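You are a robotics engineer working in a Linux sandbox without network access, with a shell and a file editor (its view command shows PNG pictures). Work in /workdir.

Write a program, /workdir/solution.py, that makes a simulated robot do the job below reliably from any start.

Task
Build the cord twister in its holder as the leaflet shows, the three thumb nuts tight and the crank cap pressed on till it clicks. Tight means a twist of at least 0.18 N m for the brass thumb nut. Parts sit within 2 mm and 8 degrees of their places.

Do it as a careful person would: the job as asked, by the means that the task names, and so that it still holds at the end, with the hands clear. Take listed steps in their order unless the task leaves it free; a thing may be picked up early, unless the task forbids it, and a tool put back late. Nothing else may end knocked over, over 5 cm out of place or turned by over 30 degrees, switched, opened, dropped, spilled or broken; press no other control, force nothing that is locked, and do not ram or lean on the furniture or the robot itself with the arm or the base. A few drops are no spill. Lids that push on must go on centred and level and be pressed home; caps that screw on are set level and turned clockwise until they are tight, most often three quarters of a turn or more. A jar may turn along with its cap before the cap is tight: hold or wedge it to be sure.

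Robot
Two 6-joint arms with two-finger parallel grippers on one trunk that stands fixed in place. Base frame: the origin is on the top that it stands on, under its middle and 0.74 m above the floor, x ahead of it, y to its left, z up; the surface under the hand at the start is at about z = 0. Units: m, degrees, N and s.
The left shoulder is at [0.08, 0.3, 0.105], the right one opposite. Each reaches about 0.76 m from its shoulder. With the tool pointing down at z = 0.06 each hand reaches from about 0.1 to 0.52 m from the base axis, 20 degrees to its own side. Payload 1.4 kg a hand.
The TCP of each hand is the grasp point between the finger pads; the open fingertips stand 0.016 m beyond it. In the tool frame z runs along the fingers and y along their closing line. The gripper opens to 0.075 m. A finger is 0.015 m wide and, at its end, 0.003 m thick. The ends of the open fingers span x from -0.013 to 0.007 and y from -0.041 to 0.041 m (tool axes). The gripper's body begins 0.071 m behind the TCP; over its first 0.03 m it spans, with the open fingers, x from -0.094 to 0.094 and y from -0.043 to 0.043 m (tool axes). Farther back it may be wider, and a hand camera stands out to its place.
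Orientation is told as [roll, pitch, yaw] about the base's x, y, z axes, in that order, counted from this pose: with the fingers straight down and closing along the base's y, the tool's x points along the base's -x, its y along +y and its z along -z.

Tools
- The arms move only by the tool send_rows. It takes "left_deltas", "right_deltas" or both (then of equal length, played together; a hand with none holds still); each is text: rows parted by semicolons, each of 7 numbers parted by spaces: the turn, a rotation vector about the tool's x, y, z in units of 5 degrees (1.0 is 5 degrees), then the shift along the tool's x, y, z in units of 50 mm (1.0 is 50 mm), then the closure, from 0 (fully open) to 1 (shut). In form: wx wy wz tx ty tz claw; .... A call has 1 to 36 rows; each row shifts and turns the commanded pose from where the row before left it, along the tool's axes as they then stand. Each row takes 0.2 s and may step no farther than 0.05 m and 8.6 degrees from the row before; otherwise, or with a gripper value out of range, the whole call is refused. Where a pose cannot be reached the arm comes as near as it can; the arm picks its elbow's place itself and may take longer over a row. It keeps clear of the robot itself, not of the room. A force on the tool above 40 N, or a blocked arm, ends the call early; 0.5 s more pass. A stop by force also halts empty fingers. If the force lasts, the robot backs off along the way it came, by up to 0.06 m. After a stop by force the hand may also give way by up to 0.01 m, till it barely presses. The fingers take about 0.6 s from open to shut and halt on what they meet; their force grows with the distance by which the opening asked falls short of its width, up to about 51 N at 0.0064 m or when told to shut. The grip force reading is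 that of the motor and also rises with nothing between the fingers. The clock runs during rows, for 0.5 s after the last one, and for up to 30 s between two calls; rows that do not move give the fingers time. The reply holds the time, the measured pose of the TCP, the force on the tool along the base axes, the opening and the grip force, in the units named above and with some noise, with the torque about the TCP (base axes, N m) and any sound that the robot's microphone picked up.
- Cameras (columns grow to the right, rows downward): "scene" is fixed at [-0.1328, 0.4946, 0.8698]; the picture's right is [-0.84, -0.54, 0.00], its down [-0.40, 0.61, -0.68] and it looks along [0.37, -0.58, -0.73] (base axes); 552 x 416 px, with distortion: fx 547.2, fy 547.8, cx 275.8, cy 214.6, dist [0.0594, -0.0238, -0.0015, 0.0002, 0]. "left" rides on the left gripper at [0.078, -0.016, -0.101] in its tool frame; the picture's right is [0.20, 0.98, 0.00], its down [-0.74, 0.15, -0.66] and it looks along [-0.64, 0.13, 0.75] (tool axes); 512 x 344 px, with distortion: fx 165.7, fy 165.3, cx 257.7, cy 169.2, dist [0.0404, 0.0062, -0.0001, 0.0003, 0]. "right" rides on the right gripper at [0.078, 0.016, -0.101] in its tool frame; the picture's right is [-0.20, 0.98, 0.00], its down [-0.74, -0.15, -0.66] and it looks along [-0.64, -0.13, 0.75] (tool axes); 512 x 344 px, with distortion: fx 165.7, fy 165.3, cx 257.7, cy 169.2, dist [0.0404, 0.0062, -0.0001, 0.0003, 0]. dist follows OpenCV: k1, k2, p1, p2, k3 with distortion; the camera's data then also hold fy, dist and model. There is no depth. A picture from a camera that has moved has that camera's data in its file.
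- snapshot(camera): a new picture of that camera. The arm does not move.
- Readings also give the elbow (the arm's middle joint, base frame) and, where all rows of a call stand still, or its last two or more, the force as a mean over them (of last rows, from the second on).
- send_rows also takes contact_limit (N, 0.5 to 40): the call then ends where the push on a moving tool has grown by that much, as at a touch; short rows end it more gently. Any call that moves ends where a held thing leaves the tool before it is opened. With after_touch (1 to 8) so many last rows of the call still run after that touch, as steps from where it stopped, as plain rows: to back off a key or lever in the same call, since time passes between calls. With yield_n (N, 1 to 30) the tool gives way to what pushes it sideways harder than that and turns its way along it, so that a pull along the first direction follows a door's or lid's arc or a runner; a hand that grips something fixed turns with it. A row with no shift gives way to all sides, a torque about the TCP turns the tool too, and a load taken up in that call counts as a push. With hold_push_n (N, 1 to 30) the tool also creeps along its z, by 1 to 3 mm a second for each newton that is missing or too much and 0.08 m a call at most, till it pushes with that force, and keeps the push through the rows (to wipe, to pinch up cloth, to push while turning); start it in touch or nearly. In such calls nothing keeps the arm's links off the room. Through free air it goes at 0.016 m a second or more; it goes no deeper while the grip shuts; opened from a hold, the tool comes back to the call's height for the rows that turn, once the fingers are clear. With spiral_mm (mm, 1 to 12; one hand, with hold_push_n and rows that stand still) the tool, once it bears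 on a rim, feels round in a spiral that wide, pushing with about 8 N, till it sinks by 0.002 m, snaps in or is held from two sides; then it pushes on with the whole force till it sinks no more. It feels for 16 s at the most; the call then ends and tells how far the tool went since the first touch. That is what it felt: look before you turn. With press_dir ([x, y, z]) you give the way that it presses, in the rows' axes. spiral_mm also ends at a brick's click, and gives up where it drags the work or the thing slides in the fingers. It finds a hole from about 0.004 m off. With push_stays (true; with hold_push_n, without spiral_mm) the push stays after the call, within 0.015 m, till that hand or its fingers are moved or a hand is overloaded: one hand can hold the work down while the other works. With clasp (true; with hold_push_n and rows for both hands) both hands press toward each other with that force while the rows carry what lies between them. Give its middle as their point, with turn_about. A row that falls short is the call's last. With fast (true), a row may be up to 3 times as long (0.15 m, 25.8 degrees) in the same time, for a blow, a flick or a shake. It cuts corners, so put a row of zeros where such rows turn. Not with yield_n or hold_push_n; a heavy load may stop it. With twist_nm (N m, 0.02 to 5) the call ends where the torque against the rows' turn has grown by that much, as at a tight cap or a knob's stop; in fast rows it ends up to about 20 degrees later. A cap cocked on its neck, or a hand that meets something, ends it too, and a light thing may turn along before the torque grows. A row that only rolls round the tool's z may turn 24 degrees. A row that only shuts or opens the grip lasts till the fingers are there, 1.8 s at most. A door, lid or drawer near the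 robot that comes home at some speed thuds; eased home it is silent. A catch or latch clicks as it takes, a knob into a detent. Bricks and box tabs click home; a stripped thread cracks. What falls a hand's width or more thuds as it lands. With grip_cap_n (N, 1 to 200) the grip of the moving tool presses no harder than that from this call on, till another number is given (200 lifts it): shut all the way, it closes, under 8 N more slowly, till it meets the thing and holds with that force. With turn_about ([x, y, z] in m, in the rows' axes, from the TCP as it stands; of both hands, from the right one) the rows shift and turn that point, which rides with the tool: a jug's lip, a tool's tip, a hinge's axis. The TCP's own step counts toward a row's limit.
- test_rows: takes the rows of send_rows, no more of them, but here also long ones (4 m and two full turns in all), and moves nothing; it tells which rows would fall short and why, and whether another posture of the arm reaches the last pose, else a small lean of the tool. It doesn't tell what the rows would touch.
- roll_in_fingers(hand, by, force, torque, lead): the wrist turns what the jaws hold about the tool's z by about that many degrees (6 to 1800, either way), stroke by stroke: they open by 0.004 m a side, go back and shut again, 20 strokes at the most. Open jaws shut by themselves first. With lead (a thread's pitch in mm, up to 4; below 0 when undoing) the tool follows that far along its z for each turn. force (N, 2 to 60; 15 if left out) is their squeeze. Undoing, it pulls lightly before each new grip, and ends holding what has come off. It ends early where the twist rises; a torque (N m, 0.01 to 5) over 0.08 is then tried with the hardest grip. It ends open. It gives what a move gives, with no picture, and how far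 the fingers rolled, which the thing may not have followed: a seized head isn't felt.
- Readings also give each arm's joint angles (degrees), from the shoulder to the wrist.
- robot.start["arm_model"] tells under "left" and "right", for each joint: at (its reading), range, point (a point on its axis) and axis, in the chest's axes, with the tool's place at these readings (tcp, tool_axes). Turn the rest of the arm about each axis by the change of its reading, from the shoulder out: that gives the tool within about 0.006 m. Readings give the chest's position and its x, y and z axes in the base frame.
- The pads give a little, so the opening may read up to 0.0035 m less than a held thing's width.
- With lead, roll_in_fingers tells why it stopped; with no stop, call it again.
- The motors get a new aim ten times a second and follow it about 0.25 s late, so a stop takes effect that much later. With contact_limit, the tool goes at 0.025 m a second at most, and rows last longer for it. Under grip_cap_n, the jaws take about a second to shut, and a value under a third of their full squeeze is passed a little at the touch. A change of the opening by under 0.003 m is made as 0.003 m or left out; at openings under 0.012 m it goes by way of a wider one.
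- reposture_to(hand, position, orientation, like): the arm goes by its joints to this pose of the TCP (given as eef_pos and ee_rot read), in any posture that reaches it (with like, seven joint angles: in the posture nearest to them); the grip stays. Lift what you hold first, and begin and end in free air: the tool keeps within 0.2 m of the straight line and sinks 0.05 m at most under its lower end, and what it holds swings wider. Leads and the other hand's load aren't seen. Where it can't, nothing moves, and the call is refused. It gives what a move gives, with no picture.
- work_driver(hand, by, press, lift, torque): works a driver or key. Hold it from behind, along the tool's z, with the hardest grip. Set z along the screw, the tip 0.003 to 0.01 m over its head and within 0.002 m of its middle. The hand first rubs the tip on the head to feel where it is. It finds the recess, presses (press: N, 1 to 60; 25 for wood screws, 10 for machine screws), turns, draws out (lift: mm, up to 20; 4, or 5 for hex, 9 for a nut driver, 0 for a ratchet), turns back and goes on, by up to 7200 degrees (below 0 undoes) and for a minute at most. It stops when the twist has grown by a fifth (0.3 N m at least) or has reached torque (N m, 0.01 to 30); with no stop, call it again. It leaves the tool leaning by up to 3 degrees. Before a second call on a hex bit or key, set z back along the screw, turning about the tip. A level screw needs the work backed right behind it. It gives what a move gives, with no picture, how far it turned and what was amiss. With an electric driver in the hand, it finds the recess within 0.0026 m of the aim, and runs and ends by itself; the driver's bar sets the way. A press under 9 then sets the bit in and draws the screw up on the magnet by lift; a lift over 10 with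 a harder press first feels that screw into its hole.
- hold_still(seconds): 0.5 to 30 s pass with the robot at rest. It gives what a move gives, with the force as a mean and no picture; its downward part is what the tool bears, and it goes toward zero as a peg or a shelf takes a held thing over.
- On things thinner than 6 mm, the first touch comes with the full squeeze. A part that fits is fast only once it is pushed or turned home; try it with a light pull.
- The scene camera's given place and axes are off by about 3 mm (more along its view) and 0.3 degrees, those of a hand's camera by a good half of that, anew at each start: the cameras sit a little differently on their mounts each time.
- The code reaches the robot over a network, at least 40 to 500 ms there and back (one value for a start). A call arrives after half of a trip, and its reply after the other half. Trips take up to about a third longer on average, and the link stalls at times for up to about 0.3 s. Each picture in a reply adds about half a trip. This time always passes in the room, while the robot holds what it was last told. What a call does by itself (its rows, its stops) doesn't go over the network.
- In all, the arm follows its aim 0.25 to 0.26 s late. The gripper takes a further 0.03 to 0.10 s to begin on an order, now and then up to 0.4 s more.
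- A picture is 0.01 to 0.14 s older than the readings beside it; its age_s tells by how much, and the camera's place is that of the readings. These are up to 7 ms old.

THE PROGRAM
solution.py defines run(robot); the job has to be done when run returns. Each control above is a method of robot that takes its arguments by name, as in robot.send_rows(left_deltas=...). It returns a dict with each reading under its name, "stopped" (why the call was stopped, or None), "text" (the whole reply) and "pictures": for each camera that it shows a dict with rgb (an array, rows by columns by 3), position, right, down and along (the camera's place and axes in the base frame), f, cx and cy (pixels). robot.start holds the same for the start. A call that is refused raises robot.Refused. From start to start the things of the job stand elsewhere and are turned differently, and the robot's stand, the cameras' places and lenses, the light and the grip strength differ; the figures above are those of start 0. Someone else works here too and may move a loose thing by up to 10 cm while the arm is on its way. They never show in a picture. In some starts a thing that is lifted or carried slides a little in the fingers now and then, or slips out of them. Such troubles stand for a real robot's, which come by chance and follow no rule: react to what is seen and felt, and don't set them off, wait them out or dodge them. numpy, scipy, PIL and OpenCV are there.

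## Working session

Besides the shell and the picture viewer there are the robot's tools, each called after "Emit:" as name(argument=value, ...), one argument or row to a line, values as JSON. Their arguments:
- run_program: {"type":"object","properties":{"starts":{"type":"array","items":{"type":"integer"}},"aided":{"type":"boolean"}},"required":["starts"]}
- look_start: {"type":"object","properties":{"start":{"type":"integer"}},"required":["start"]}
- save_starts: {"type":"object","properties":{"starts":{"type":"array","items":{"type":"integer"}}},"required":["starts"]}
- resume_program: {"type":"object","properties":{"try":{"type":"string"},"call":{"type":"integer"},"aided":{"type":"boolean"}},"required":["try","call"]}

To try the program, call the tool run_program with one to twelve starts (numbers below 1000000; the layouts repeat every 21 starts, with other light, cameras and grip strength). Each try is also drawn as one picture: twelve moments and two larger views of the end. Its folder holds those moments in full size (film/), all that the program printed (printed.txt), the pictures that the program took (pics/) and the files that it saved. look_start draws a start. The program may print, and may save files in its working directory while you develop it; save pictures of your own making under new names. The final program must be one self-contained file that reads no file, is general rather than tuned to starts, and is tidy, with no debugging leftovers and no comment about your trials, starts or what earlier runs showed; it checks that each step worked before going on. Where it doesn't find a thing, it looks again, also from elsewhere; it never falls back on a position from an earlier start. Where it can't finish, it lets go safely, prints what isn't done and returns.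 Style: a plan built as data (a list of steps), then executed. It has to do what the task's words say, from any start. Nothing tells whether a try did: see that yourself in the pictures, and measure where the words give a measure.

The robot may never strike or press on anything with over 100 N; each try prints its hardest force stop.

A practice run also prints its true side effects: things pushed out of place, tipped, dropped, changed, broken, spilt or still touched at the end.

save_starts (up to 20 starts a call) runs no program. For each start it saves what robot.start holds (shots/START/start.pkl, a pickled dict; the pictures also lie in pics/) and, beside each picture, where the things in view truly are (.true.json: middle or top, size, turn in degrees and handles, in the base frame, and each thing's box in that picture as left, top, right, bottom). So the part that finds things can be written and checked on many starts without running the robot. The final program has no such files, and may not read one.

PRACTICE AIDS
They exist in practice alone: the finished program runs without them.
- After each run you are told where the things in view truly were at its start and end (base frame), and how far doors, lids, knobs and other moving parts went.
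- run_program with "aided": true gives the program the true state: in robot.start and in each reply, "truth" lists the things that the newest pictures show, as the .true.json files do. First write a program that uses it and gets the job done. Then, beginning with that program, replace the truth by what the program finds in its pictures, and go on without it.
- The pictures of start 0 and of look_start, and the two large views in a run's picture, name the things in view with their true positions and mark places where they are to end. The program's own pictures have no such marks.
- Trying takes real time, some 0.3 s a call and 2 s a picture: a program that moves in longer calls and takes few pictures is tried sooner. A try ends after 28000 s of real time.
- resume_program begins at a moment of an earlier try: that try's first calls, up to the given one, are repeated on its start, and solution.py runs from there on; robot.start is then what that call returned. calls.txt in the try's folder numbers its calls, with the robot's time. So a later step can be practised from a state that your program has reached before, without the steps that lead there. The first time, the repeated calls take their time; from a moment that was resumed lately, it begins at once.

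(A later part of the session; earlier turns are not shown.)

Emit:
run_program(
  starts=[147,148,149,156,158,160,161,162,163,165,167,182],
)

```text
start 147: the program ran to its end; ended at 2247 s after 1069 calls; force stops 0; side effects: none; picture: runs/051_start147/film.png
truly, at the start (base frame, m): brass bush middle [0.424, 0.161, 0.008], turned 171.0 degrees; pinion spindle middle [0.164, 0.14, 0.014], turned 57.0 degrees; spacer middle [0.436, -0.093, 0.024], turned 124.0 degrees; brass bush middle [0.108, 0.051, 0.008], turned 85.0 degrees; pinion spindle middle [0.494, -0.048, 0.01], turned -10.0 degrees; spacer middle [0.261, -0.323, 0.022], turned 54.0 degrees; brass bush middle [0.211, -0.198, 0.008], turned -177.0 degrees; pinion spindle middle [0.122, -0.086, 0.01], turned 100.0 degrees; spacer middle [0.392, -0.422, 0.022], turned -69.0 degrees; drive gear middle [0.436, 0.098, 0.044], turned -36.0 degrees; gear cover middle [0.426, -0.33, 0.018], turned -179.0 degrees; twister crank middle [0.227, -0.108, 0.03], turned 0.0 degrees; brass thumb nut middle [0.273, -0.278, 0.015], turned -143.0 degrees; brass thumb nut middle [0.486, -0.128, 0.007], turned 155.0 degrees; brass thumb nut middle [0.164, -0.203, 0.007], turned -43.0 degrees; die bridge middle [0.368, 0.282, 0.022], turned 0.0 degrees
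truly, at the end (base frame, m): brass bush middle [0.384, -0.156, 0.059], turned -72.0 degrees; pinion spindle middle [0.329, -0.123, 0.059], turned 101.0 degrees; spacer middle [0.373, -0.11, 0.073], turned -28.0 degrees; brass bush middle [0.329, -0.186, 0.059], turned 134.0 degrees; pinion spindle middle [0.329, -0.187, 0.059], turned -138.0 degrees; spacer middle [0.295, -0.155, 0.073], turned 103.0 degrees; brass bush middle [0.329, -0.123, 0.059], turned 151.0 degrees; pinion spindle middle [0.384, -0.156, 0.059], turned 10.0 degrees; drive gear middle [0.347, -0.155, 0.091], turned -87.0 degrees; gear cover middle [0.347, -0.155, 0.096], turned 150.0 degrees; twister crank middle [0.349, -0.18, 0.129], turned -87.0 degrees; brass thumb nut middle [0.374, -0.11, 0.099], turned -20.0 degrees; brass thumb nut middle [0.373, -0.2, 0.099], turned 114.0 degrees; brass thumb nut middle [0.295, -0.155, 0.099], turned -138.0 degrees; crank cap middle [0.347, -0.156, 0.13], turned 22.0 degrees; flat box lid flap middle [0.29, -0.564, 0.002], turned to 0.0 degrees (shut 90.0, open 0.0)
truly, parts that move: flat box lid flap turns from 90 (shut) to 0 (open) degrees: 0 at the start, 0 to 0 on the way, 0 at the end
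bush 2: a brass bush was not seen in its seat
crank: the right arm was stopped in row 5 (right hand): the held thing left the tool
crank cap: the fingers missed a crank cap
crank cap: a crank cap did not find its seat
The cord twister is built.

start 148: the program ran to its end; ended at 2065 s after 992 calls; force stops 0; side effects: none; picture: runs/051_start148/film.png
truly, at the start (base frame, m): brass bush middle [0.295, 0.183, 0.012], turned 59.0 degrees; pinion spindle middle [0.154, 0.205, 0.014], turned 129.0 degrees; spacer middle [0.489, -0.125, 0.014], turned 136.0 degrees; brass bush middle [0.495, 0.003, 0.008], turned -70.0 degrees; spacer middle [0.477, -0.048, 0.014], turned 47.0 degrees; brass bush middle [0.463, 0.214, 0.012], turned 148.0 degrees; pinion spindle middle [0.276, 0.251, 0.01], turned 125.0 degrees; spacer middle [0.463, -0.13, 0.007], turned -94.0 degrees; drive gear middle [0.198, 0.088, 0.034], turned -150.0 degrees; gear cover middle [0.35, -0.378, 0.014], turned -113.0 degrees; twister crank middle [0.21, -0.174, 0.02], turned 94.0 degrees; crank cap middle [0.292, -0.262, 0.015], turned 105.0 degrees; braiding die middle [0.424, 0.326, 0.02], turned -90.0 degrees; black thumb nut middle [0.338, 0.326, 0.015], turned -90.0 degrees; bridge board middle [0.368, 0.355, 0.009], turned -90.0 degrees; die bridge middle [0.368, 0.382, 0.022], turned 0.0 degrees
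truly, at the end (base frame, m): brass bush middle [0.33, -0.024, 0.059], turned -71.0 degrees; pinion spindle middle [0.384, -0.056, 0.059], turned 162.0 degrees; spacer middle [0.295, -0.055, 0.073], turned -85.0 degrees; brass bush middle [0.329, -0.087, 0.059], turned -130.0 degrees; pinion spindle middle [0.33, -0.024, 0.059], turned 132.0 degrees; spacer middle [0.374, -0.011, 0.073], turned -82.0 degrees; brass bush middle [0.384, -0.056, 0.059], turned -124.0 degrees; pinion spindle middle [0.329, -0.088, 0.059], turned 43.0 degrees; spacer middle [0.369, -0.111, 0.073], turned 112.0 degrees; drive gear middle [0.348, -0.056, 0.091], turned 1.0 degrees; gear cover middle [0.348, -0.056, 0.096], turned 29.0 degrees; twister crank middle [0.349, -0.081, 0.129], turned -89.0 degrees; brass thumb nut middle [0.373, -0.101, 0.099], turned 86.0 degrees; brass thumb nut middle [0.374, -0.011, 0.099], turned -139.0 degrees; crank cap middle [0.348, -0.057, 0.13], turned -154.0 degrees; flat box lid flap middle [0.29, -0.464, 0.002], turned to 0.0 degrees (shut 90.0, open 0.0)
truly, parts that move: flat box lid flap turns from 90 (shut) to 0 (open) degrees: 0 at the start, 0 to 0 on the way, 0 at the end; flat box left lid wing turns from 90 (shut) to 0 (open) degrees: 0 at the start, 0 to 0 on the way, 0 at the end; flat box lid turns from 90 (shut) to 0 (open) degrees: 0 at the start, 0 to 0 on the way, 0 at the end; flat box right back ear turns from 90 (shut) to 0 (open) degrees: 0 at the start, 0 to 0 on the way, 0 at the end; flat box right lid wing turns from 90 (shut) to 0 (open) degrees: 0 at the start, 0 to 0 on the way, 0 at the end; flat box right side turns from 90 (shut) to 0 (open) degrees: 0 at the start, 0 to 0 on the way, 0 at the end
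pinion 3: a pinion spindle was not seen in its seat
The cord twister is built.

start 149: the program ran to its end; ended at 1870 s after 923 calls; force stops 0; side effects: none; picture: runs/051_start149/film.png
truly, at the start (base frame, m): brass bush middle [0.32, 0.146, 0.012], turned -113.0 degrees; pinion spindle middle [0.448, 0.11, 0.018], turned 29.0 degrees; spacer middle [0.476, -0.025, 0.014], turned -23.0 degrees; brass bush middle [0.199, 0.054, 0.008], turned -68.0 degrees; pinion spindle middle [0.152, 0.237, 0.014], turned -67.0 degrees; spacer middle [0.313, -0.284, 0.022], turned 8.0 degrees; brass bush middle [0.099, 0.155, 0.008], turned 28.0 degrees; pinion spindle middle [0.187, 0.14, 0.01], turned -103.0 degrees; spacer middle [0.176, -0.072, 0.014], turned -165.0 degrees; drive gear middle [0.506, 0.25, 0.04], turned -95.0 degrees; gear cover middle [0.443, -0.25, 0.018], turned -90.0 degrees; twister crank middle [0.504, -0.114, 0.02], turned 99.0 degrees; brass thumb nut middle [0.121, -0.048, 0.007], turned -10.0 degrees; brass thumb nut middle [0.172, -0.198, 0.007], turned -43.0 degrees; brass thumb nut middle [0.307, -0.161, 0.009], turned 93.0 degrees; crank cap middle [0.329, -0.235, 0.015], turned 168.0 degrees
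truly, at the end (base frame, m): drive gear middle [0.348, -0.056, 0.091], turned -90.0 degrees; gear cover middle [0.348, -0.056, 0.096], turned -91.0 degrees; twister crank middle [0.348, -0.081, 0.129], turned -90.0 degrees; brass thumb nut middle [0.374, -0.101, 0.099], turned -85.0 degrees; brass thumb nut middle [0.296, -0.055, 0.099], turned -160.0 degrees; brass thumb nut middle [0.374, -0.011, 0.099], turned -89.0 degrees; crank cap middle [0.348, -0.057, 0.13], turned -37.0 degrees; flat box lid flap middle [0.29, -0.464, 0.002], turned to 0.0 degrees (shut 90.0, open 0.0); flat box left lid wing middle [0.186, -0.549, 0.002], turned to 0.0 degrees (shut 90.0, open 0.0); flat box lid middle [0.29, -0.551, 0.002], turned to 0.0 degrees (shut 90.0, open 0.0); black thumb nut middle [0.268, 0.326, 0.015], turned -90.0 degrees; die bridge middle [0.368, 0.382, 0.022], turned 0.0 degrees; black thumb nut middle [0.338, 0.326, 0.015], turned -90.0 degrees; bridge board middle [0.368, 0.355, 0.009], turned -90.0 degrees; flat box right lid wing middle [0.394, -0.549, 0.002], turned to 0.0 degrees (shut 90.0, open 0.0); flat box back wall middle [0.29, -0.643, 0.002], turned to -0.0 degrees (shut 90.0, open 0.0)
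truly, parts that move: flat box lid flap turns from 90 (shut) to 0 (open) degrees: 0 at the start, 0 to 0 on the way, 0 at the end; flat box left lid wing turns from 90 (shut) to 0 (open) degrees: 0 at the start, 0 to 0 on the way, 0 at the end; flat box lid turns from 90 (shut) to 0 (open) degrees: 0 at the start, 0 to 0 on the way, 0 at the end; flat box right lid wing turns from 90 (shut) to 0 (open) degrees: 0 at the start, 0 to 0 on the way, 0 at the end; flat box back wall turns from 90 (shut) to 0 (open) degrees: -0 at the start, -0 to -0 on the way, -0 at the end
pinion 3: a pinion spindle has slid too far in the fingers
The cord twister is built.

start 156: the program ran to its end; ended at 1959 s after 1164 calls; force stops 0; side effects: none; picture: runs/051_start156/film.png
truly, at the start (base frame, m): brass bush middle [0.139, 0.104, 0.008], turned -125.0 degrees; pinion spindle middle [0.417, 0.194, 0.018], turned -126.0 degrees; spacer middle [0.11, -0.05, 0.014], turned -38.0 degrees; brass bush middle [0.309, 0.098, 0.012], turned -23.0 degrees; pinion spindle middle [0.15, -0.114, 0.014], turned -75.0 degrees; spacer middle [0.251, -0.235, 0.022], turned -70.0 degrees; brass bush middle [0.158, -0.061, 0.008], turned -63.0 degrees; pinion spindle middle [0.578, 0.229, 0.01], turned 41.0 degrees; spacer middle [0.161, -0.021, 0.014], turned 121.0 degrees; drive gear middle [0.482, -0.005, 0.04], turned -74.0 degrees; gear cover middle [0.381, -0.259, 0.018], turned -99.0 degrees; twister crank middle [0.479, -0.118, 0.02], turned 109.0 degrees; brass thumb nut middle [0.078, -0.124, 0.007], turned -114.0 degrees; brass thumb nut middle [0.102, -0.182, 0.007], turned -56.0 degrees; brass thumb nut middle [0.273, -0.185, 0.012], turned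 99.0 degrees; crank cap middle [0.363, -0.16, 0.007], turned 115.0 degrees
truly, at the end (base frame, m): brass bush middle [0.329, -0.023, 0.059], turned 155.0 degrees; pinion spindle middle [0.33, -0.087, 0.059], turned 139.0 degrees; spacer middle [0.373, -0.01, 0.073], turned 82.0 degrees; spacer middle [0.296, -0.055, 0.073], turned -14.0 degrees; brass bush middle [0.329, -0.087, 0.059], turned -70.0 degrees; pinion spindle middle [0.329, -0.024, 0.059], turned 50.0 degrees; drive gear middle [0.348, -0.055, 0.091], turned -180.0 degrees; gear cover middle [0.348, -0.055, 0.096], turned 30.0 degrees; twister crank middle [0.348, -0.08, 0.129], turned -90.0 degrees; brass thumb nut middle [0.373, -0.1, 0.099], turned 48.0 degrees; brass thumb nut middle [0.295, -0.055, 0.099], turned 164.0 degrees; brass thumb nut middle [0.373, -0.01, 0.099], turned -44.0 degrees; crank cap middle [0.348, -0.056, 0.13], turned -16.0 degrees; flat box lid flap middle [0.29, -0.464, 0.002], turned to 0.0 degrees (shut 90.0, open 0.0); flat box left lid wing middle [0.186, -0.549, 0.002], turned to 0.0 degrees (shut 90.0, open 0.0); die bridge middle [0.368, 0.382, 0.022], turned 0.0 degrees
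truly, parts that move: flat box lid flap turns from 90 (shut) to 0 (open) degrees: 0 at the start, 0 to 0 on the way, 0 at the end; flat box left lid wing turns from 90 (shut) to 0 (open) degrees: 0 at the start, 0 to 0 on the way, 0 at the end
pinion 1: a pinion spindle did not find its seat
pinion 3: a pinion spindle did not find its seat
spacer 1: a spacer was not seen in its seat
cover: the fingers missed a gear cover
The cord twister is built.

start 158: the program ran to its end; ended at 2173 s after 952 calls; force stops 0; side effects: none; picture: runs/051_start158/film.png
truly, at the start (base frame, m): brass bush middle [0.187, 0.089, 0.008], turned -117.0 degrees; pinion spindle middle [0.129, 0.168, 0.014], turned -124.0 degrees; spacer middle [0.312, -0.054, 0.024], turned 52.0 degrees; brass bush middle [0.177, -0.217, 0.008], turned 89.0 degrees; pinion spindle middle [0.511, 0.098, 0.012], turned -48.0 degrees; spacer middle [0.158, 0.043, 0.014], turned -34.0 degrees; brass bush middle [0.21, 0.003, 0.008], turned 90.0 degrees; pinion spindle middle [0.497, -0.1, 0.01], turned -70.0 degrees; spacer middle [0.232, -0.135, 0.024], turned 69.0 degrees; drive gear middle [0.559, 0.238, 0.04], turned 88.0 degrees; gear cover middle [0.443, -0.25, 0.018], turned -90.0 degrees; twister crank middle [0.337, -0.219, 0.028], turned 93.0 degrees; brass thumb nut middle [0.331, -0.009, 0.017], turned 89.0 degrees; brass thumb nut middle [0.128, -0.088, 0.007], turned 28.0 degrees; brass thumb nut middle [0.158, -0.288, 0.007], turned -62.0 degrees; crank cap middle [0.302, -0.368, 0.007], turned -116.0 degrees
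truly, at the end (base frame, m): drive gear middle [0.348, -0.056, 0.091], turned -91.0 degrees; gear cover middle [0.347, -0.056, 0.096], turned -91.0 degrees; twister crank middle [0.347, -0.081, 0.129], turned -91.0 degrees; brass thumb nut middle [0.374, -0.011, 0.099], turned -68.0 degrees; brass thumb nut middle [0.296, -0.055, 0.099], turned -119.0 degrees; brass thumb nut middle [0.373, -0.101, 0.099], turned -145.0 degrees; black thumb nut middle [0.268, 0.326, 0.015], turned -90.0 degrees; flat box lid flap middle [0.29, -0.464, 0.002], turned to 0.0 degrees (shut 90.0, open 0.0); die bridge middle [0.368, 0.382, 0.022], turned 0.0 degrees; flat box left lid wing middle [0.186, -0.549, 0.002], turned to 0.0 degrees (shut 90.0, open 0.0); flat box lid middle [0.29, -0.551, 0.002], turned to 0.0 degrees (shut 90.0, open 0.0); black thumb nut middle [0.338, 0.326, 0.015], turned -90.0 degrees; bridge board middle [0.368, 0.355, 0.009], turned -90.0 degrees; flat box right lid wing middle [0.394, -0.549, 0.002], turned to 0.0 degrees (shut 90.0, open 0.0); flat box back wall middle [0.29, -0.643, 0.002], turned to -0.0 degrees (shut 90.0, open 0.0); braiding die middle [0.424, 0.326, 0.02], turned -90.0 degrees
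truly, parts that move: flat box lid flap turns from 90 (shut) to 0 (open) degrees: 0 at the start, 0 to 0 on the way, 0 at the end; flat box left lid wing turns from 90 (shut) to 0 (open) degrees: 0 at the start, 0 to 0 on the way, 0 at the end; flat box lid turns from 90 (shut) to 0 (open) degrees: 0 at the start, 0 to 0 on the way, 0 at the end; flat box right lid wing turns from 90 (shut) to 0 (open) degrees: 0 at the start, 0 to 0 on the way, 0 at the end; flat box back wall turns from 90 (shut) to 0 (open) degrees: -0 at the start, -0 to -0 on the way, -0 at the end
The cord twister is built.

start 160: the program ran to its end; ended at 1928 s after 995 calls; force stops 0; side effects: none; picture: runs/051_start160/film.png
truly, at the start (base frame, m): brass bush middle [0.178, 0.181, 0.008], turned -74.0 degrees; pinion spindle middle [0.406, 0.216, 0.014], turned -80.0 degrees; spacer middle [0.286, -0.205, 0.011], turned -146.0 degrees; brass bush middle [0.318, 0.063, 0.012], turned -82.0 degrees; pinion spindle middle [0.141, -0.203, 0.01], turned -13.0 degrees; spacer middle [0.302, -0.255, 0.022], turned -67.0 degrees; brass bush middle [0.194, -0.002, 0.008], turned -57.0 degrees; pinion spindle middle [0.455, 0.047, 0.018], turned 31.0 degrees; spacer middle [0.264, -0.075, 0.024], turned -25.0 degrees; drive gear middle [0.473, -0.051, 0.04], turned -65.0 degrees; gear cover middle [0.443, -0.3, 0.018], turned -90.0 degrees; twister crank middle [0.146, -0.068, 0.02], turned -28.0 degrees; brass thumb nut middle [0.222, -0.371, 0.012], turned 118.0 degrees; brass thumb nut middle [0.411, -0.151, 0.017], turned 135.0 degrees; brass thumb nut middle [0.188, -0.271, 0.007], turned -93.0 degrees; crank cap middle [0.496, -0.15, 0.007], turned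 -131.0 degrees
truly, at the end (base frame, m): brass bush middle [0.33, -0.074, 0.059], turned 67.0 degrees; pinion spindle middle [0.385, -0.105, 0.059], turned -98.0 degrees; spacer middle [0.374, -0.061, 0.073], turned 0.0 degrees; brass bush middle [0.385, -0.105, 0.059], turned 131.0 degrees; pinion spindle middle [0.33, -0.074, 0.059], turned -38.0 degrees; spacer middle [0.296, -0.105, 0.073], turned 124.0 degrees; brass bush middle [0.33, -0.137, 0.059], turned -62.0 degrees; pinion spindle middle [0.33, -0.137, 0.059], turned -40.0 degrees; spacer middle [0.374, -0.151, 0.073], turned 37.0 degrees; drive gear middle [0.348, -0.106, 0.091], turned -1.0 degrees; gear cover middle [0.348, -0.106, 0.096], turned -91.0 degrees; twister crank middle [0.348, -0.131, 0.129], turned -91.0 degrees; brass thumb nut middle [0.375, -0.061, 0.099], turned -104.0 degrees; brass thumb nut middle [0.374, -0.151, 0.099], turned 52.0 degrees; brass thumb nut middle [0.296, -0.105, 0.099], turned 70.0 degrees; crank cap middle [0.348, -0.107, 0.13], turned 110.0 degrees
truly, parts that move: flat box lid flap turns from 90 (shut) to 0 (open) degrees: 0 at the start, 0 to 0 on the way, 0 at the end; flat box left lid wing turns from 90 (shut) to 0 (open) degrees: 0 at the start, 0 to 0 on the way, 0 at the end
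bush 2: a brass bush was not seen where it had been
The cord twister is built.

start 161: the program ran to its end; ended at 2764 s after 1255 calls; force stops 0; side effects: none; picture: runs/051_start161/film.png
truly, at the start (base frame, m): brass bush middle [0.216, 0.278, 0.008], turned 81.0 degrees; pinion spindle middle [0.217, 0.132, 0.016], turned -124.0 degrees; spacer middle [0.325, -0.256, 0.022], turned -144.0 degrees; brass bush middle [0.53, 0.207, 0.008], turned 161.0 degrees; pinion spindle middle [0.112, -0.1, 0.014], turned 96.0 degrees; spacer middle [0.499, -0.055, 0.014], turned -20.0 degrees; brass bush middle [0.16, 0.071, 0.008], turned 148.0 degrees; pinion spindle middle [0.323, 0.241, 0.014], turned -20.0 degrees; spacer middle [0.455, -0.072, 0.014], turned 82.0 degrees; drive gear middle [0.424, 0.172, 0.044], turned -95.0 degrees; gear cover middle [0.399, -0.35, 0.016], turned 95.0 degrees; twister crank middle [0.214, 0.001, 0.028], turned -121.0 degrees; brass thumb nut middle [0.213, -0.163, 0.007], turned 25.0 degrees; brass thumb nut middle [0.133, -0.17, 0.007], turned -18.0 degrees; brass thumb nut middle [0.481, -0.134, 0.007], turned 22.0 degrees; crank cap middle [0.5, -0.012, 0.007], turned 128.0 degrees
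truly, at the end (base frame, m): pinion spindle middle [0.33, -0.024, 0.059], turned -68.0 degrees; spacer middle [0.296, -0.055, 0.073], turned -79.0 degrees; pinion spindle middle [0.385, -0.055, 0.059], turned -9.0 degrees; spacer middle [0.374, -0.011, 0.073], turned 16.0 degrees; pinion spindle middle [0.33, -0.087, 0.059], turned 110.0 degrees; spacer middle [0.374, -0.1, 0.073], turned 77.0 degrees; drive gear middle [0.349, -0.056, 0.091], turned 89.0 degrees; gear cover middle [0.349, -0.056, 0.096], turned 29.0 degrees; twister crank middle [0.348, -0.08, 0.129], turned -92.0 degrees; brass thumb nut middle [0.374, -0.101, 0.099], turned 68.0 degrees; brass thumb nut middle [0.296, -0.055, 0.099], turned 144.0 degrees; brass thumb nut middle [0.375, -0.011, 0.099], turned -125.0 degrees; crank cap middle [0.349, -0.057, 0.13], turned 92.0 degrees; flat box lid flap middle [0.29, -0.464, 0.002], turned to 0.0 degrees (shut 90.0, open 0.0); flat box left lid wing middle [0.186, -0.549, 0.002], turned to 0.0 degrees (shut 90.0, open 0.0); flat box lid middle [0.29, -0.551, 0.002], turned to 0.0 degrees (shut 90.0, open 0.0)
truly, parts that move: flat box lid flap turns from 90 (shut) to 0 (open) degrees: 0 at the start, 0 to 0 on the way, 0 at the end; flat box left lid wing turns from 90 (shut) to 0 (open) degrees: 0 at the start, 0 to 0 on the way, 0 at the end; flat box lid turns from 90 (shut) to 0 (open) degrees: 0 at the start, 0 to 0 on the way, 0 at the end
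pinion 3: a pinion spindle did not find its seat
The cord twister is built.

start 162: the program ran to its end; ended at 3089 s after 2295 calls; force stops 0; side effects: none; picture: runs/051_start162/film.png
truly, at the start (base frame, m): brass bush middle [0.141, -0.123, 0.008], turned -92.0 degrees; pinion spindle middle [0.121, 0.02, 0.014], turned 88.0 degrees; spacer middle [0.44, -0.261, 0.014], turned 150.0 degrees; brass bush middle [0.484, -0.157, 0.008], turned 106.0 degrees; pinion spindle middle [0.477, -0.024, 0.018], turned -31.0 degrees; spacer middle [0.145, -0.322, 0.014], turned 60.0 degrees; brass bush middle [0.289, 0.142, 0.008], turned 30.0 degrees; pinion spindle middle [0.109, -0.179, 0.01], turned 121.0 degrees; spacer middle [0.247, -0.349, 0.022], turned -137.0 degrees; drive gear middle [0.413, -0.045, 0.04], turned -99.0 degrees; gear cover middle [0.438, -0.445, 0.016], turned -7.0 degrees; twister crank middle [0.27, -0.471, 0.02], turned 149.0 degrees; brass thumb nut middle [0.497, -0.235, 0.007], turned -111.0 degrees; brass thumb nut middle [0.321, -0.168, 0.017], turned 24.0 degrees; crank cap middle [0.182, -0.164, 0.007], turned 106.0 degrees; die bridge middle [0.368, 0.282, 0.022], turned 0.0 degrees
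truly, at the end (base frame, m): pinion spindle middle [0.329, -0.123, 0.059], turned 126.0 degrees; spacer middle [0.44, -0.261, 0.014], turned 150.0 degrees; pinion spindle middle [0.328, -0.19, 0.051], turned 8.0 degrees; spacer middle [0.145, -0.322, 0.014], turned 60.0 degrees; brass bush middle [0.335, -0.171, 0.067], turned 60.0 degrees; pinion spindle middle [0.384, -0.156, 0.059], turned -170.0 degrees; spacer middle [0.247, -0.349, 0.022], turned -137.0 degrees; drive gear middle [0.163, -0.426, 0.034], turned 31.0 degrees; gear cover middle [0.438, -0.445, 0.016], turned -7.0 degrees; twister crank middle [0.27, -0.471, 0.02], turned 149.0 degrees; brass thumb nut middle [0.497, -0.235, 0.007], turned -111.0 degrees; crank cap middle [0.182, -0.164, 0.007], turned 106.0 degrees; flat box lid flap middle [0.29, -0.564, 0.002], turned to 0.0 degrees (shut 90.0, open 0.0); flat box left lid wing middle [0.186, -0.649, 0.002], turned to 0.0 degrees (shut 90.0, open 0.0); cover board middle [0.371, -0.35, 0.01], turned -90.0 degrees; flat box lid middle [0.29, -0.651, 0.002], turned to 0.0 degrees (shut 90.0, open 0.0)
truly, parts that move: flat box lid flap turns from 90 (shut) to 0 (open) degrees: 0 at the start, 0 to 0 on the way, 0 at the end; flat box left lid wing turns from 90 (shut) to 0 (open) degrees: 0 at the start, 0 to 0 on the way, 0 at the end; flat box right lid wing turns from 90 (shut) to 0 (open) degrees: 0 at the start, 0 to 0 on the way, 0 at the end; flat box lid turns from 90 (shut) to 0 (open) degrees: 0 at the start, 0 to 0 on the way, 0 at the end
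pinion 3: a pinion spindle was not seen in its seat
pinion 3: a pinion spindle was not seen in its seat
pinion 3: a pinion spindle was not seen in its seat
drive gear: the fingers missed a pinion spindle
drive gear: the fingers missed a pinion spindle
drive gear: the drive gear did not mesh
drive gear: the fingers missed a drive gear
drive gear: the drive gear did not mesh
drive gear: the fingers missed a pinion spindle
drive gear: the drive gear did not mesh
drive gear: the drive gear did not mesh
drive gear: the fingers missed a pinion spindle
drive gear: the fingers missed a pinion spindle
drive gear: the drive gear did not mesh
drive gear: the drive gear did not mesh
Stopped at 'drive gear': it went wrong too often. Not done: drive gear, spacer 1, spacer 2, spacer 3, cover, thumb nut 1 on its stud, thumb nut 2 on its stud, thumb nut 3 on its stud, thumb nut 1 tight, thumb nut 2 tight, thumb nut 3 tight, crank, crank cap.

start 163: the program ran to its end; ended at 1853 s after 892 calls; force stops 0; side effects: none; picture: runs/051_start163/film.png
truly, at the start (base frame, m): brass bush middle [0.182, 0.169, 0.008], turned 14.0 degrees; pinion spindle middle [0.137, 0.118, 0.014], turned 174.0 degrees; spacer middle [0.505, -0.128, 0.014], turned -36.0 degrees; brass bush middle [0.148, -0.158, 0.008], turned -179.0 degrees; pinion spindle middle [0.421, 0.125, 0.018], turned -12.0 degrees; spacer middle [0.121, -0.195, 0.014], turned 169.0 degrees; brass bush middle [0.463, -0.074, 0.008], turned -53.0 degrees; pinion spindle middle [0.31, 0.113, 0.018], turned 65.0 degrees; spacer middle [0.194, -0.337, 0.014], turned 153.0 degrees; drive gear middle [0.206, 0.075, 0.04], turned -103.0 degrees; gear cover middle [0.443, -0.35, 0.018], turned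 -90.0 degrees; twister crank middle [0.369, -0.467, 0.02], turned -14.0 degrees; brass thumb nut middle [0.497, -0.17, 0.007], turned 23.0 degrees; brass thumb nut middle [0.196, -0.078, 0.007], turned -106.0 degrees; brass thumb nut middle [0.165, -0.118, 0.007], turned 18.0 degrees; crank cap middle [0.305, -0.158, 0.017], turned 8.0 degrees
truly, at the end (base frame, m): spacer middle [0.296, -0.155, 0.073], turned -128.0 degrees; pinion spindle middle [0.33, -0.124, 0.059], turned 101.0 degrees; spacer middle [0.374, -0.111, 0.073], turned 4.0 degrees; gear cover middle [0.348, -0.155, 0.096], turned 30.0 degrees; twister crank middle [0.347, -0.18, 0.129], turned -90.0 degrees; brass thumb nut middle [0.374, -0.111, 0.099], turned 31.0 degrees; brass thumb nut middle [0.373, -0.201, 0.099], turned 130.0 degrees; brass thumb nut middle [0.296, -0.155, 0.099], turned -14.0 degrees; crank cap middle [0.348, -0.156, 0.129], turned -178.0 degrees; flat box lid flap middle [0.29, -0.564, 0.002], turned to 0.0 degrees (shut 90.0, open 0.0); cover board middle [0.37, -0.35, 0.01], turned -90.0 degrees; flat box left lid wing middle [0.186, -0.649, 0.002], turned to 0.0 degrees (shut 90.0, open 0.0); flat box lid middle [0.29, -0.651, 0.002], turned to 0.0 degrees (shut 90.0, open 0.0); flat box right lid wing middle [0.394, -0.649, 0.002], turned to 0.0 degrees (shut 90.0, open 0.0); orange cord pack middle [0.473, -0.578, 0.014], turned 180.0 degrees; die bridge middle [0.368, 0.282, 0.022], turned 0.0 degrees
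truly, parts that move: flat box lid flap turns from 90 (shut) to 0 (open) degrees: 0 at the start, 0 to 0 on the way, 0 at the end; flat box left lid wing turns from 90 (shut) to 0 (open) degrees: 0 at the start, 0 to 0 on the way, 0 at the end; flat box lid turns from 90 (shut) to 0 (open) degrees: 0 at the start, 0 to 0 on the way, 0 at the end; flat box right lid wing turns from 90 (shut) to 0 (open) degrees: 0 at the start, 0 to 0 on the way, 0 at the end
pinion 3: a pinion spindle has slid too far in the fingers
The cord twister is built.

start 165: the program ran to its end; ended at 1981 s after 1023 calls; force stops 0; side effects: none; picture: runs/051_start165/film.png
truly, at the start (base frame, m): brass bush middle [0.163, 0.114, 0.008], turned -5.0 degrees; pinion spindle middle [0.47, 0.27, 0.01], turned -85.0 degrees; brass bush middle [0.173, -0.106, 0.008], turned -103.0 degrees; pinion spindle middle [0.319, 0.061, 0.012], turned 28.0 degrees; spacer middle [0.197, -0.357, 0.014], turned 132.0 degrees; brass bush middle [0.142, -0.211, 0.008], turned 31.0 degrees; pinion spindle middle [0.14, -0.04, 0.01], turned 106.0 degrees; spacer middle [0.237, -0.261, 0.022], turned 91.0 degrees; drive gear middle [0.522, 0.243, 0.04], turned 51.0 degrees; gear cover middle [0.443, -0.25, 0.018], turned -90.0 degrees; twister crank middle [0.149, -0.288, 0.02], turned -90.0 degrees; brass thumb nut middle [0.494, -0.08, 0.007], turned 82.0 degrees; brass thumb nut middle [0.232, -0.16, 0.009], turned -44.0 degrees; crank cap middle [0.394, -0.35, 0.007], turned 25.0 degrees; braiding die middle [0.424, 0.326, 0.02], turned -90.0 degrees; black thumb nut middle [0.338, 0.326, 0.015], turned -90.0 degrees
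truly, at the end (base frame, m): spacer middle [0.297, -0.055, 0.073], turned 101.0 degrees; drive gear middle [0.348, -0.056, 0.091], turned 179.0 degrees; gear cover middle [0.348, -0.056, 0.096], turned -91.0 degrees; twister crank middle [0.348, -0.081, 0.129], turned -91.0 degrees; brass thumb nut middle [0.375, -0.011, 0.099], turned 140.0 degrees; brass thumb nut middle [0.374, -0.101, 0.099], turned 58.0 degrees; brass thumb nut middle [0.296, -0.055, 0.099], turned -70.0 degrees; crank cap middle [0.348, -0.057, 0.13], turned -96.0 degrees; flat box lid flap middle [0.29, -0.464, 0.002], turned to 0.0 degrees (shut 90.0, open 0.0); flat box left lid wing middle [0.186, -0.549, 0.002], turned to 0.0 degrees (shut 90.0, open 0.0); flat box lid middle [0.29, -0.551, 0.002], turned to 0.0 degrees (shut 90.0, open 0.0); black thumb nut middle [0.268, 0.326, 0.015], turned -90.0 degrees; die bridge middle [0.368, 0.382, 0.022], turned 0.0 degrees; black thumb nut middle [0.338, 0.326, 0.015], turned -90.0 degrees; bridge board middle [0.368, 0.355, 0.009], turned -90.0 degrees; flat box left back ear middle [0.176, -0.644, 0.002], turned to 0.0 degrees (shut 90.0, open 0.0)
truly, parts that move: flat box lid flap turns from 90 (shut) to 0 (open) degrees: 0 at the start, 0 to 0 on the way, 0 at the end; flat box left lid wing turns from 90 (shut) to 0 (open) degrees: 0 at the start, 0 to 0 on the way, 0 at the end; flat box lid turns from 90 (shut) to 0 (open) degrees: 0 at the start, 0 to 0 on the way, 0 at the end; flat box left back ear turns from 90 (shut) to 0 (open) degrees: 0 at the start, 0 to 0 on the way, 0 at the end; flat box right back ear turns from 90 (shut) to 0 (open) degrees: 0 at the start, 0 to 0 on the way, 0 at the end; flat box right lid wing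 turns from 90 (shut) to 0 (open) degrees: 0 at the start, 0 to 0 on the way, 0 at the end
clear the holder: the fingers missed a pinion spindle
The cord twister is built.

start 167: the program ran to its end; ended at 971 s after 305 calls; force stops 0; side effects: none; picture: runs/051_start167/film.png
truly, at the start (base frame, m): brass bush middle [0.075, 0.112, 0.008], turned -98.0 degrees; pinion spindle middle [0.333, 0.103, 0.035], turned -51.0 degrees; brass bush middle [0.501, -0.076, 0.008], turned 129.0 degrees; pinion spindle middle [0.184, 0.165, 0.014], turned 174.0 degrees; spacer middle [0.146, -0.078, 0.014], turned 68.0 degrees; brass bush middle [0.29, 0.254, 0.008], turned 62.0 degrees; pinion spindle middle [0.487, 0.079, 0.018], turned -91.0 degrees; spacer middle [0.323, -0.362, 0.014], turned -11.0 degrees; drive gear middle [0.442, 0.212, 0.044], turned -60.0 degrees; gear cover middle [0.426, -0.227, 0.018], turned -91.0 degrees; twister crank middle [0.141, -0.004, 0.02], turned 128.0 degrees; brass thumb nut middle [0.329, 0.014, 0.017], turned -170.0 degrees; brass thumb nut middle [0.246, -0.151, 0.015], turned 76.0 degrees; crank cap middle [0.063, -0.159, 0.007], turned 173.0 degrees; braiding die middle [0.424, 0.326, 0.02], turned -90.0 degrees; black thumb nut middle [0.338, 0.326, 0.015], turned -90.0 degrees
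truly, at the end (base frame, m): brass bush middle [0.075, 0.112, 0.008], turned -98.0 degrees; pinion spindle middle [0.333, 0.103, 0.035], turned -51.0 degrees; spacer middle [0.15, 0.211, 0.014], turned -82.0 degrees; brass bush middle [0.501, -0.076, 0.008], turned 129.0 degrees; pinion spindle middle [0.184, 0.165, 0.014], turned 174.0 degrees; brass bush middle [0.29, 0.254, 0.008], turned 62.0 degrees; pinion spindle middle [0.487, 0.079, 0.018], turned -91.0 degrees; spacer middle [0.323, -0.362, 0.014], turned -11.0 degrees; drive gear middle [0.442, 0.212, 0.044], turned -60.0 degrees; gear cover middle [0.426, -0.227, 0.018], turned -91.0 degrees; brass thumb nut middle [0.362, 0.163, 0.051], turned 113.0 degrees; brass thumb nut middle [0.273, -0.244, 0.015], turned -61.0 degrees; flat box lid flap middle [0.29, -0.464, 0.002], turned to 0.0 degrees (shut 90.0, open 0.0); flat box left lid wing middle [0.186, -0.549, 0.002], turned to 0.0 degrees (shut 90.0, open 0.0); flat box lid middle [0.29, -0.551, 0.002], turned to 0.0 degrees (shut 90.0, open 0.0); black thumb nut middle [0.268, 0.326, 0.015], turned -90.0 degrees
truly, parts that move: flat box lid flap turns from 90 (shut) to 0 (open) degrees: 0 at the start, 0 to 0 on the way, 0 at the end; flat box lid turns from 90 (shut) to 0 (open) degrees: 0 at the start, 0 to 0 on the way, 0 at the end; flat box left lid wing turns from 90 (shut) to 0 (open) degrees: 0 at the start, 0 to 0 on the way, 0 at the end; flat box left back ear turns from 90 (shut) to 0 (open) degrees: 0 at the start, 0 to 0 on the way, 0 at the end; flat box right back ear turns from 90 (shut) to 0 (open) degrees: 0 at the start, 0 to 0 on the way, 0 at the end; flat box right lid wing turns from 90 (shut) to 0 (open) degrees: 0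 at the start, 0 to 0 on the way, 0 at the end
paddle in its holder: the paddle did not sink into its holder
paddle in its holder: the paddle did not sink into its holder
paddle in its holder: the paddle did not sink into its holder
paddle in its holder: the paddle does not sit in its holder
paddle in its holder: the fingers missed a paddle
paddle in its holder: the paddle cannot be lifted
paddle in its holder: the paddle cannot be lifted
paddle in its holder: the paddle cannot be lifted
paddle in its holder: the paddle cannot be lifted
paddle in its holder: the fingers missed a paddle
paddle in its holder: the paddle cannot be lifted
paddle in its holder: the paddle cannot be lifted
Stopped at 'paddle in its holder': it went wrong too often. Not done: paddle in its holder, find the other parts, bush 1, bush 2, bush 3, pinion 1, pinion 2, pinion 3, drive gear, spacer 1, spacer 2, spacer 3, cover, thumb nut 1 on its stud, thumb nut 2 on its stud, thumb nut 3 on its stud, thumb nut 1 tight, thumb nut 2 tight, thumb nut 3 tight, crank, crank cap.

start 182: the program ran to its end; ended at 1497 s after 809 calls; force stops 0; side effects: none; picture: runs/051_start182/film.png
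truly, at the start (base frame, m): brass bush middle [0.216, 0.278, 0.008], turned 81.0 degrees; pinion spindle middle [0.217, 0.132, 0.016], turned -124.0 degrees; spacer middle [0.325, -0.256, 0.022], turned -144.0 degrees; brass bush middle [0.53, 0.207, 0.008], turned 161.0 degrees; pinion spindle middle [0.112, -0.1, 0.014], turned 96.0 degrees; spacer middle [0.499, -0.055, 0.014], turned -20.0 degrees; brass bush middle [0.16, 0.071, 0.008], turned 148.0 degrees; pinion spindle middle [0.323, 0.241, 0.014], turned -20.0 degrees; spacer middle [0.455, -0.072, 0.014], turned 82.0 degrees; drive gear middle [0.424, 0.172, 0.044], turned -95.0 degrees; gear cover middle [0.399, -0.35, 0.016], turned 95.0 degrees; twister crank middle [0.214, 0.001, 0.028], turned -121.0 degrees; brass thumb nut middle [0.213, -0.163, 0.007], turned 25.0 degrees; brass thumb nut middle [0.133, -0.17, 0.007], turned -18.0 degrees; brass thumb nut middle [0.481, -0.134, 0.007], turned 22.0 degrees; crank cap middle [0.5, -0.012, 0.007], turned 128.0 degrees
truly, at the end (base frame, m): pinion spindle middle [0.384, -0.056, 0.059], turned 54.0 degrees; spacer middle [0.373, -0.101, 0.073], turned -135.0 degrees; pinion spindle middle [0.329, -0.024, 0.059], turned -38.0 degrees; spacer middle [0.374, -0.011, 0.073], turned 9.0 degrees; pinion spindle middle [0.33, -0.088, 0.059], turned 113.0 degrees; spacer middle [0.295, -0.055, 0.073], turned -52.0 degrees; drive gear middle [0.348, -0.056, 0.091], turned 87.0 degrees; gear cover middle [0.348, -0.056, 0.096], turned -91.0 degrees; twister crank middle [0.347, -0.081, 0.129], turned -93.0 degrees; brass thumb nut middle [0.374, -0.011, 0.099], turned -143.0 degrees; brass thumb nut middle [0.296, -0.055, 0.099], turned 142.0 degrees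; brass thumb nut middle [0.373, -0.101, 0.099], turned 60.0 degrees; crank cap middle [0.348, -0.057, 0.13], turned 150.0 degrees; flat box lid flap middle [0.29, -0.464, 0.002], turned to 0.0 degrees (shut 90.0, open 0.0); flat box left lid wing middle [0.186, -0.549, 0.002], turned to 0.0 degrees (shut 90.0, open 0.0); flat box lid middle [0.29, -0.551, 0.002], turned to 0.0 degrees (shut 90.0, open 0.0)
truly, parts that move: flat box lid flap turns from 90 (shut) to 0 (open) degrees: 0 at the start, 0 to 0 on the way, 0 at the end; flat box left lid wing turns from 90 (shut) to 0 (open) degrees: 0 at the start, 0 to 0 on the way, 0 at the end; flat box lid turns from 90 (shut) to 0 (open) degrees: 0 at the start, 0 to 0 on the way, 0 at the end
bush 2: a brass bush was not seen where it had been
The cord twister is built.
```

```bash
cd /workdir; ls; ls runs/051_start148; cat runs/051_start148/printed.txt; echo ------; cat runs/051_start162/printed.txt; echo ------; cat runs/051_start167/printed.txt; wc -l src/*; nproc
```

```text
dev
pics
runs
shots
solution.py
src
start0
tmp
calls.txt
film
film.png
pics
printed.txt
solution.py
pinion 3: a pinion spindle was not seen in its seat
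The cord twister is built.
------
pinion 3: a pinion spindle was not seen in its seat
pinion 3: a pinion spindle was not seen in its seat
pinion 3: a pinion spindle was not seen in its seat
drive gear: the fingers missed a pinion spindle
drive gear: the fingers missed a pinion spindle
drive gear: the drive gear did not mesh
drive gear: the fingers missed a drive gear
drive gear: the drive gear did not mesh
drive gear: the fingers missed a pinion spindle
drive gear: the drive gear did not mesh
drive gear: the drive gear did not mesh
drive gear: the fingers missed a pinion spindle
drive gear: the fingers missed a pinion spindle
drive gear: the drive gear did not mesh
drive gear: the drive gear did not mesh
Stopped at 'drive gear': it went wrong too often. Not done: drive gear, spacer 1, spacer 2, spacer 3, cover, thumb nut 1 on its stud, thumb nut 2 on its stud, thumb nut 3 on its stud, thumb nut 1 tight, thumb nut 2 tight, thumb nut 3 tight, crank, crank cap.
------
paddle in its holder: the paddle did not sink into its holder
paddle in its holder: the paddle did not sink into its holder
paddle in its holder: the paddle did not sink into its holder
paddle in its holder: the paddle does not sit in its holder
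paddle in its holder: the fingers missed a paddle
paddle in its holder: the paddle cannot be lifted
paddle in its holder: the paddle cannot be lifted
paddle in its holder: the paddle cannot be lifted
paddle in its holder: the paddle cannot be lifted
paddle in its holder: the fingers missed a paddle
paddle in its holder: the paddle cannot be lifted
paddle in its holder: the paddle cannot be lifted
Stopped at 'paddle in its holder': it went wrong too often. Not done: paddle in its holder, find the other parts, bush 1, bush 2, bush 3, pinion 1, pinion 2, pinion 3, drive gear, spacer 1, spacer 2, spacer 3, cover, thumb nut 1 on its stud, thumb nut 2 on its stud, thumb nut 3 on its stud, thumb nut 1 tight, thumb nut 2 tight, thumb nut 3 tight, crank, crank cap.
   194 src/a_geom.py
   134 src/b_camera.py
   200 src/c_calib.py
   151 src/d_shapes.py
   215 src/e_arm.py
    88 src/g_paddle.py
   158 src/h_parts.py
   326 src/i_see.py
   276 src/k_plan.py
   226 src/m_bench.py
   416 src/n_work.py
   397 src/p_job.py
  2781 total
2
```

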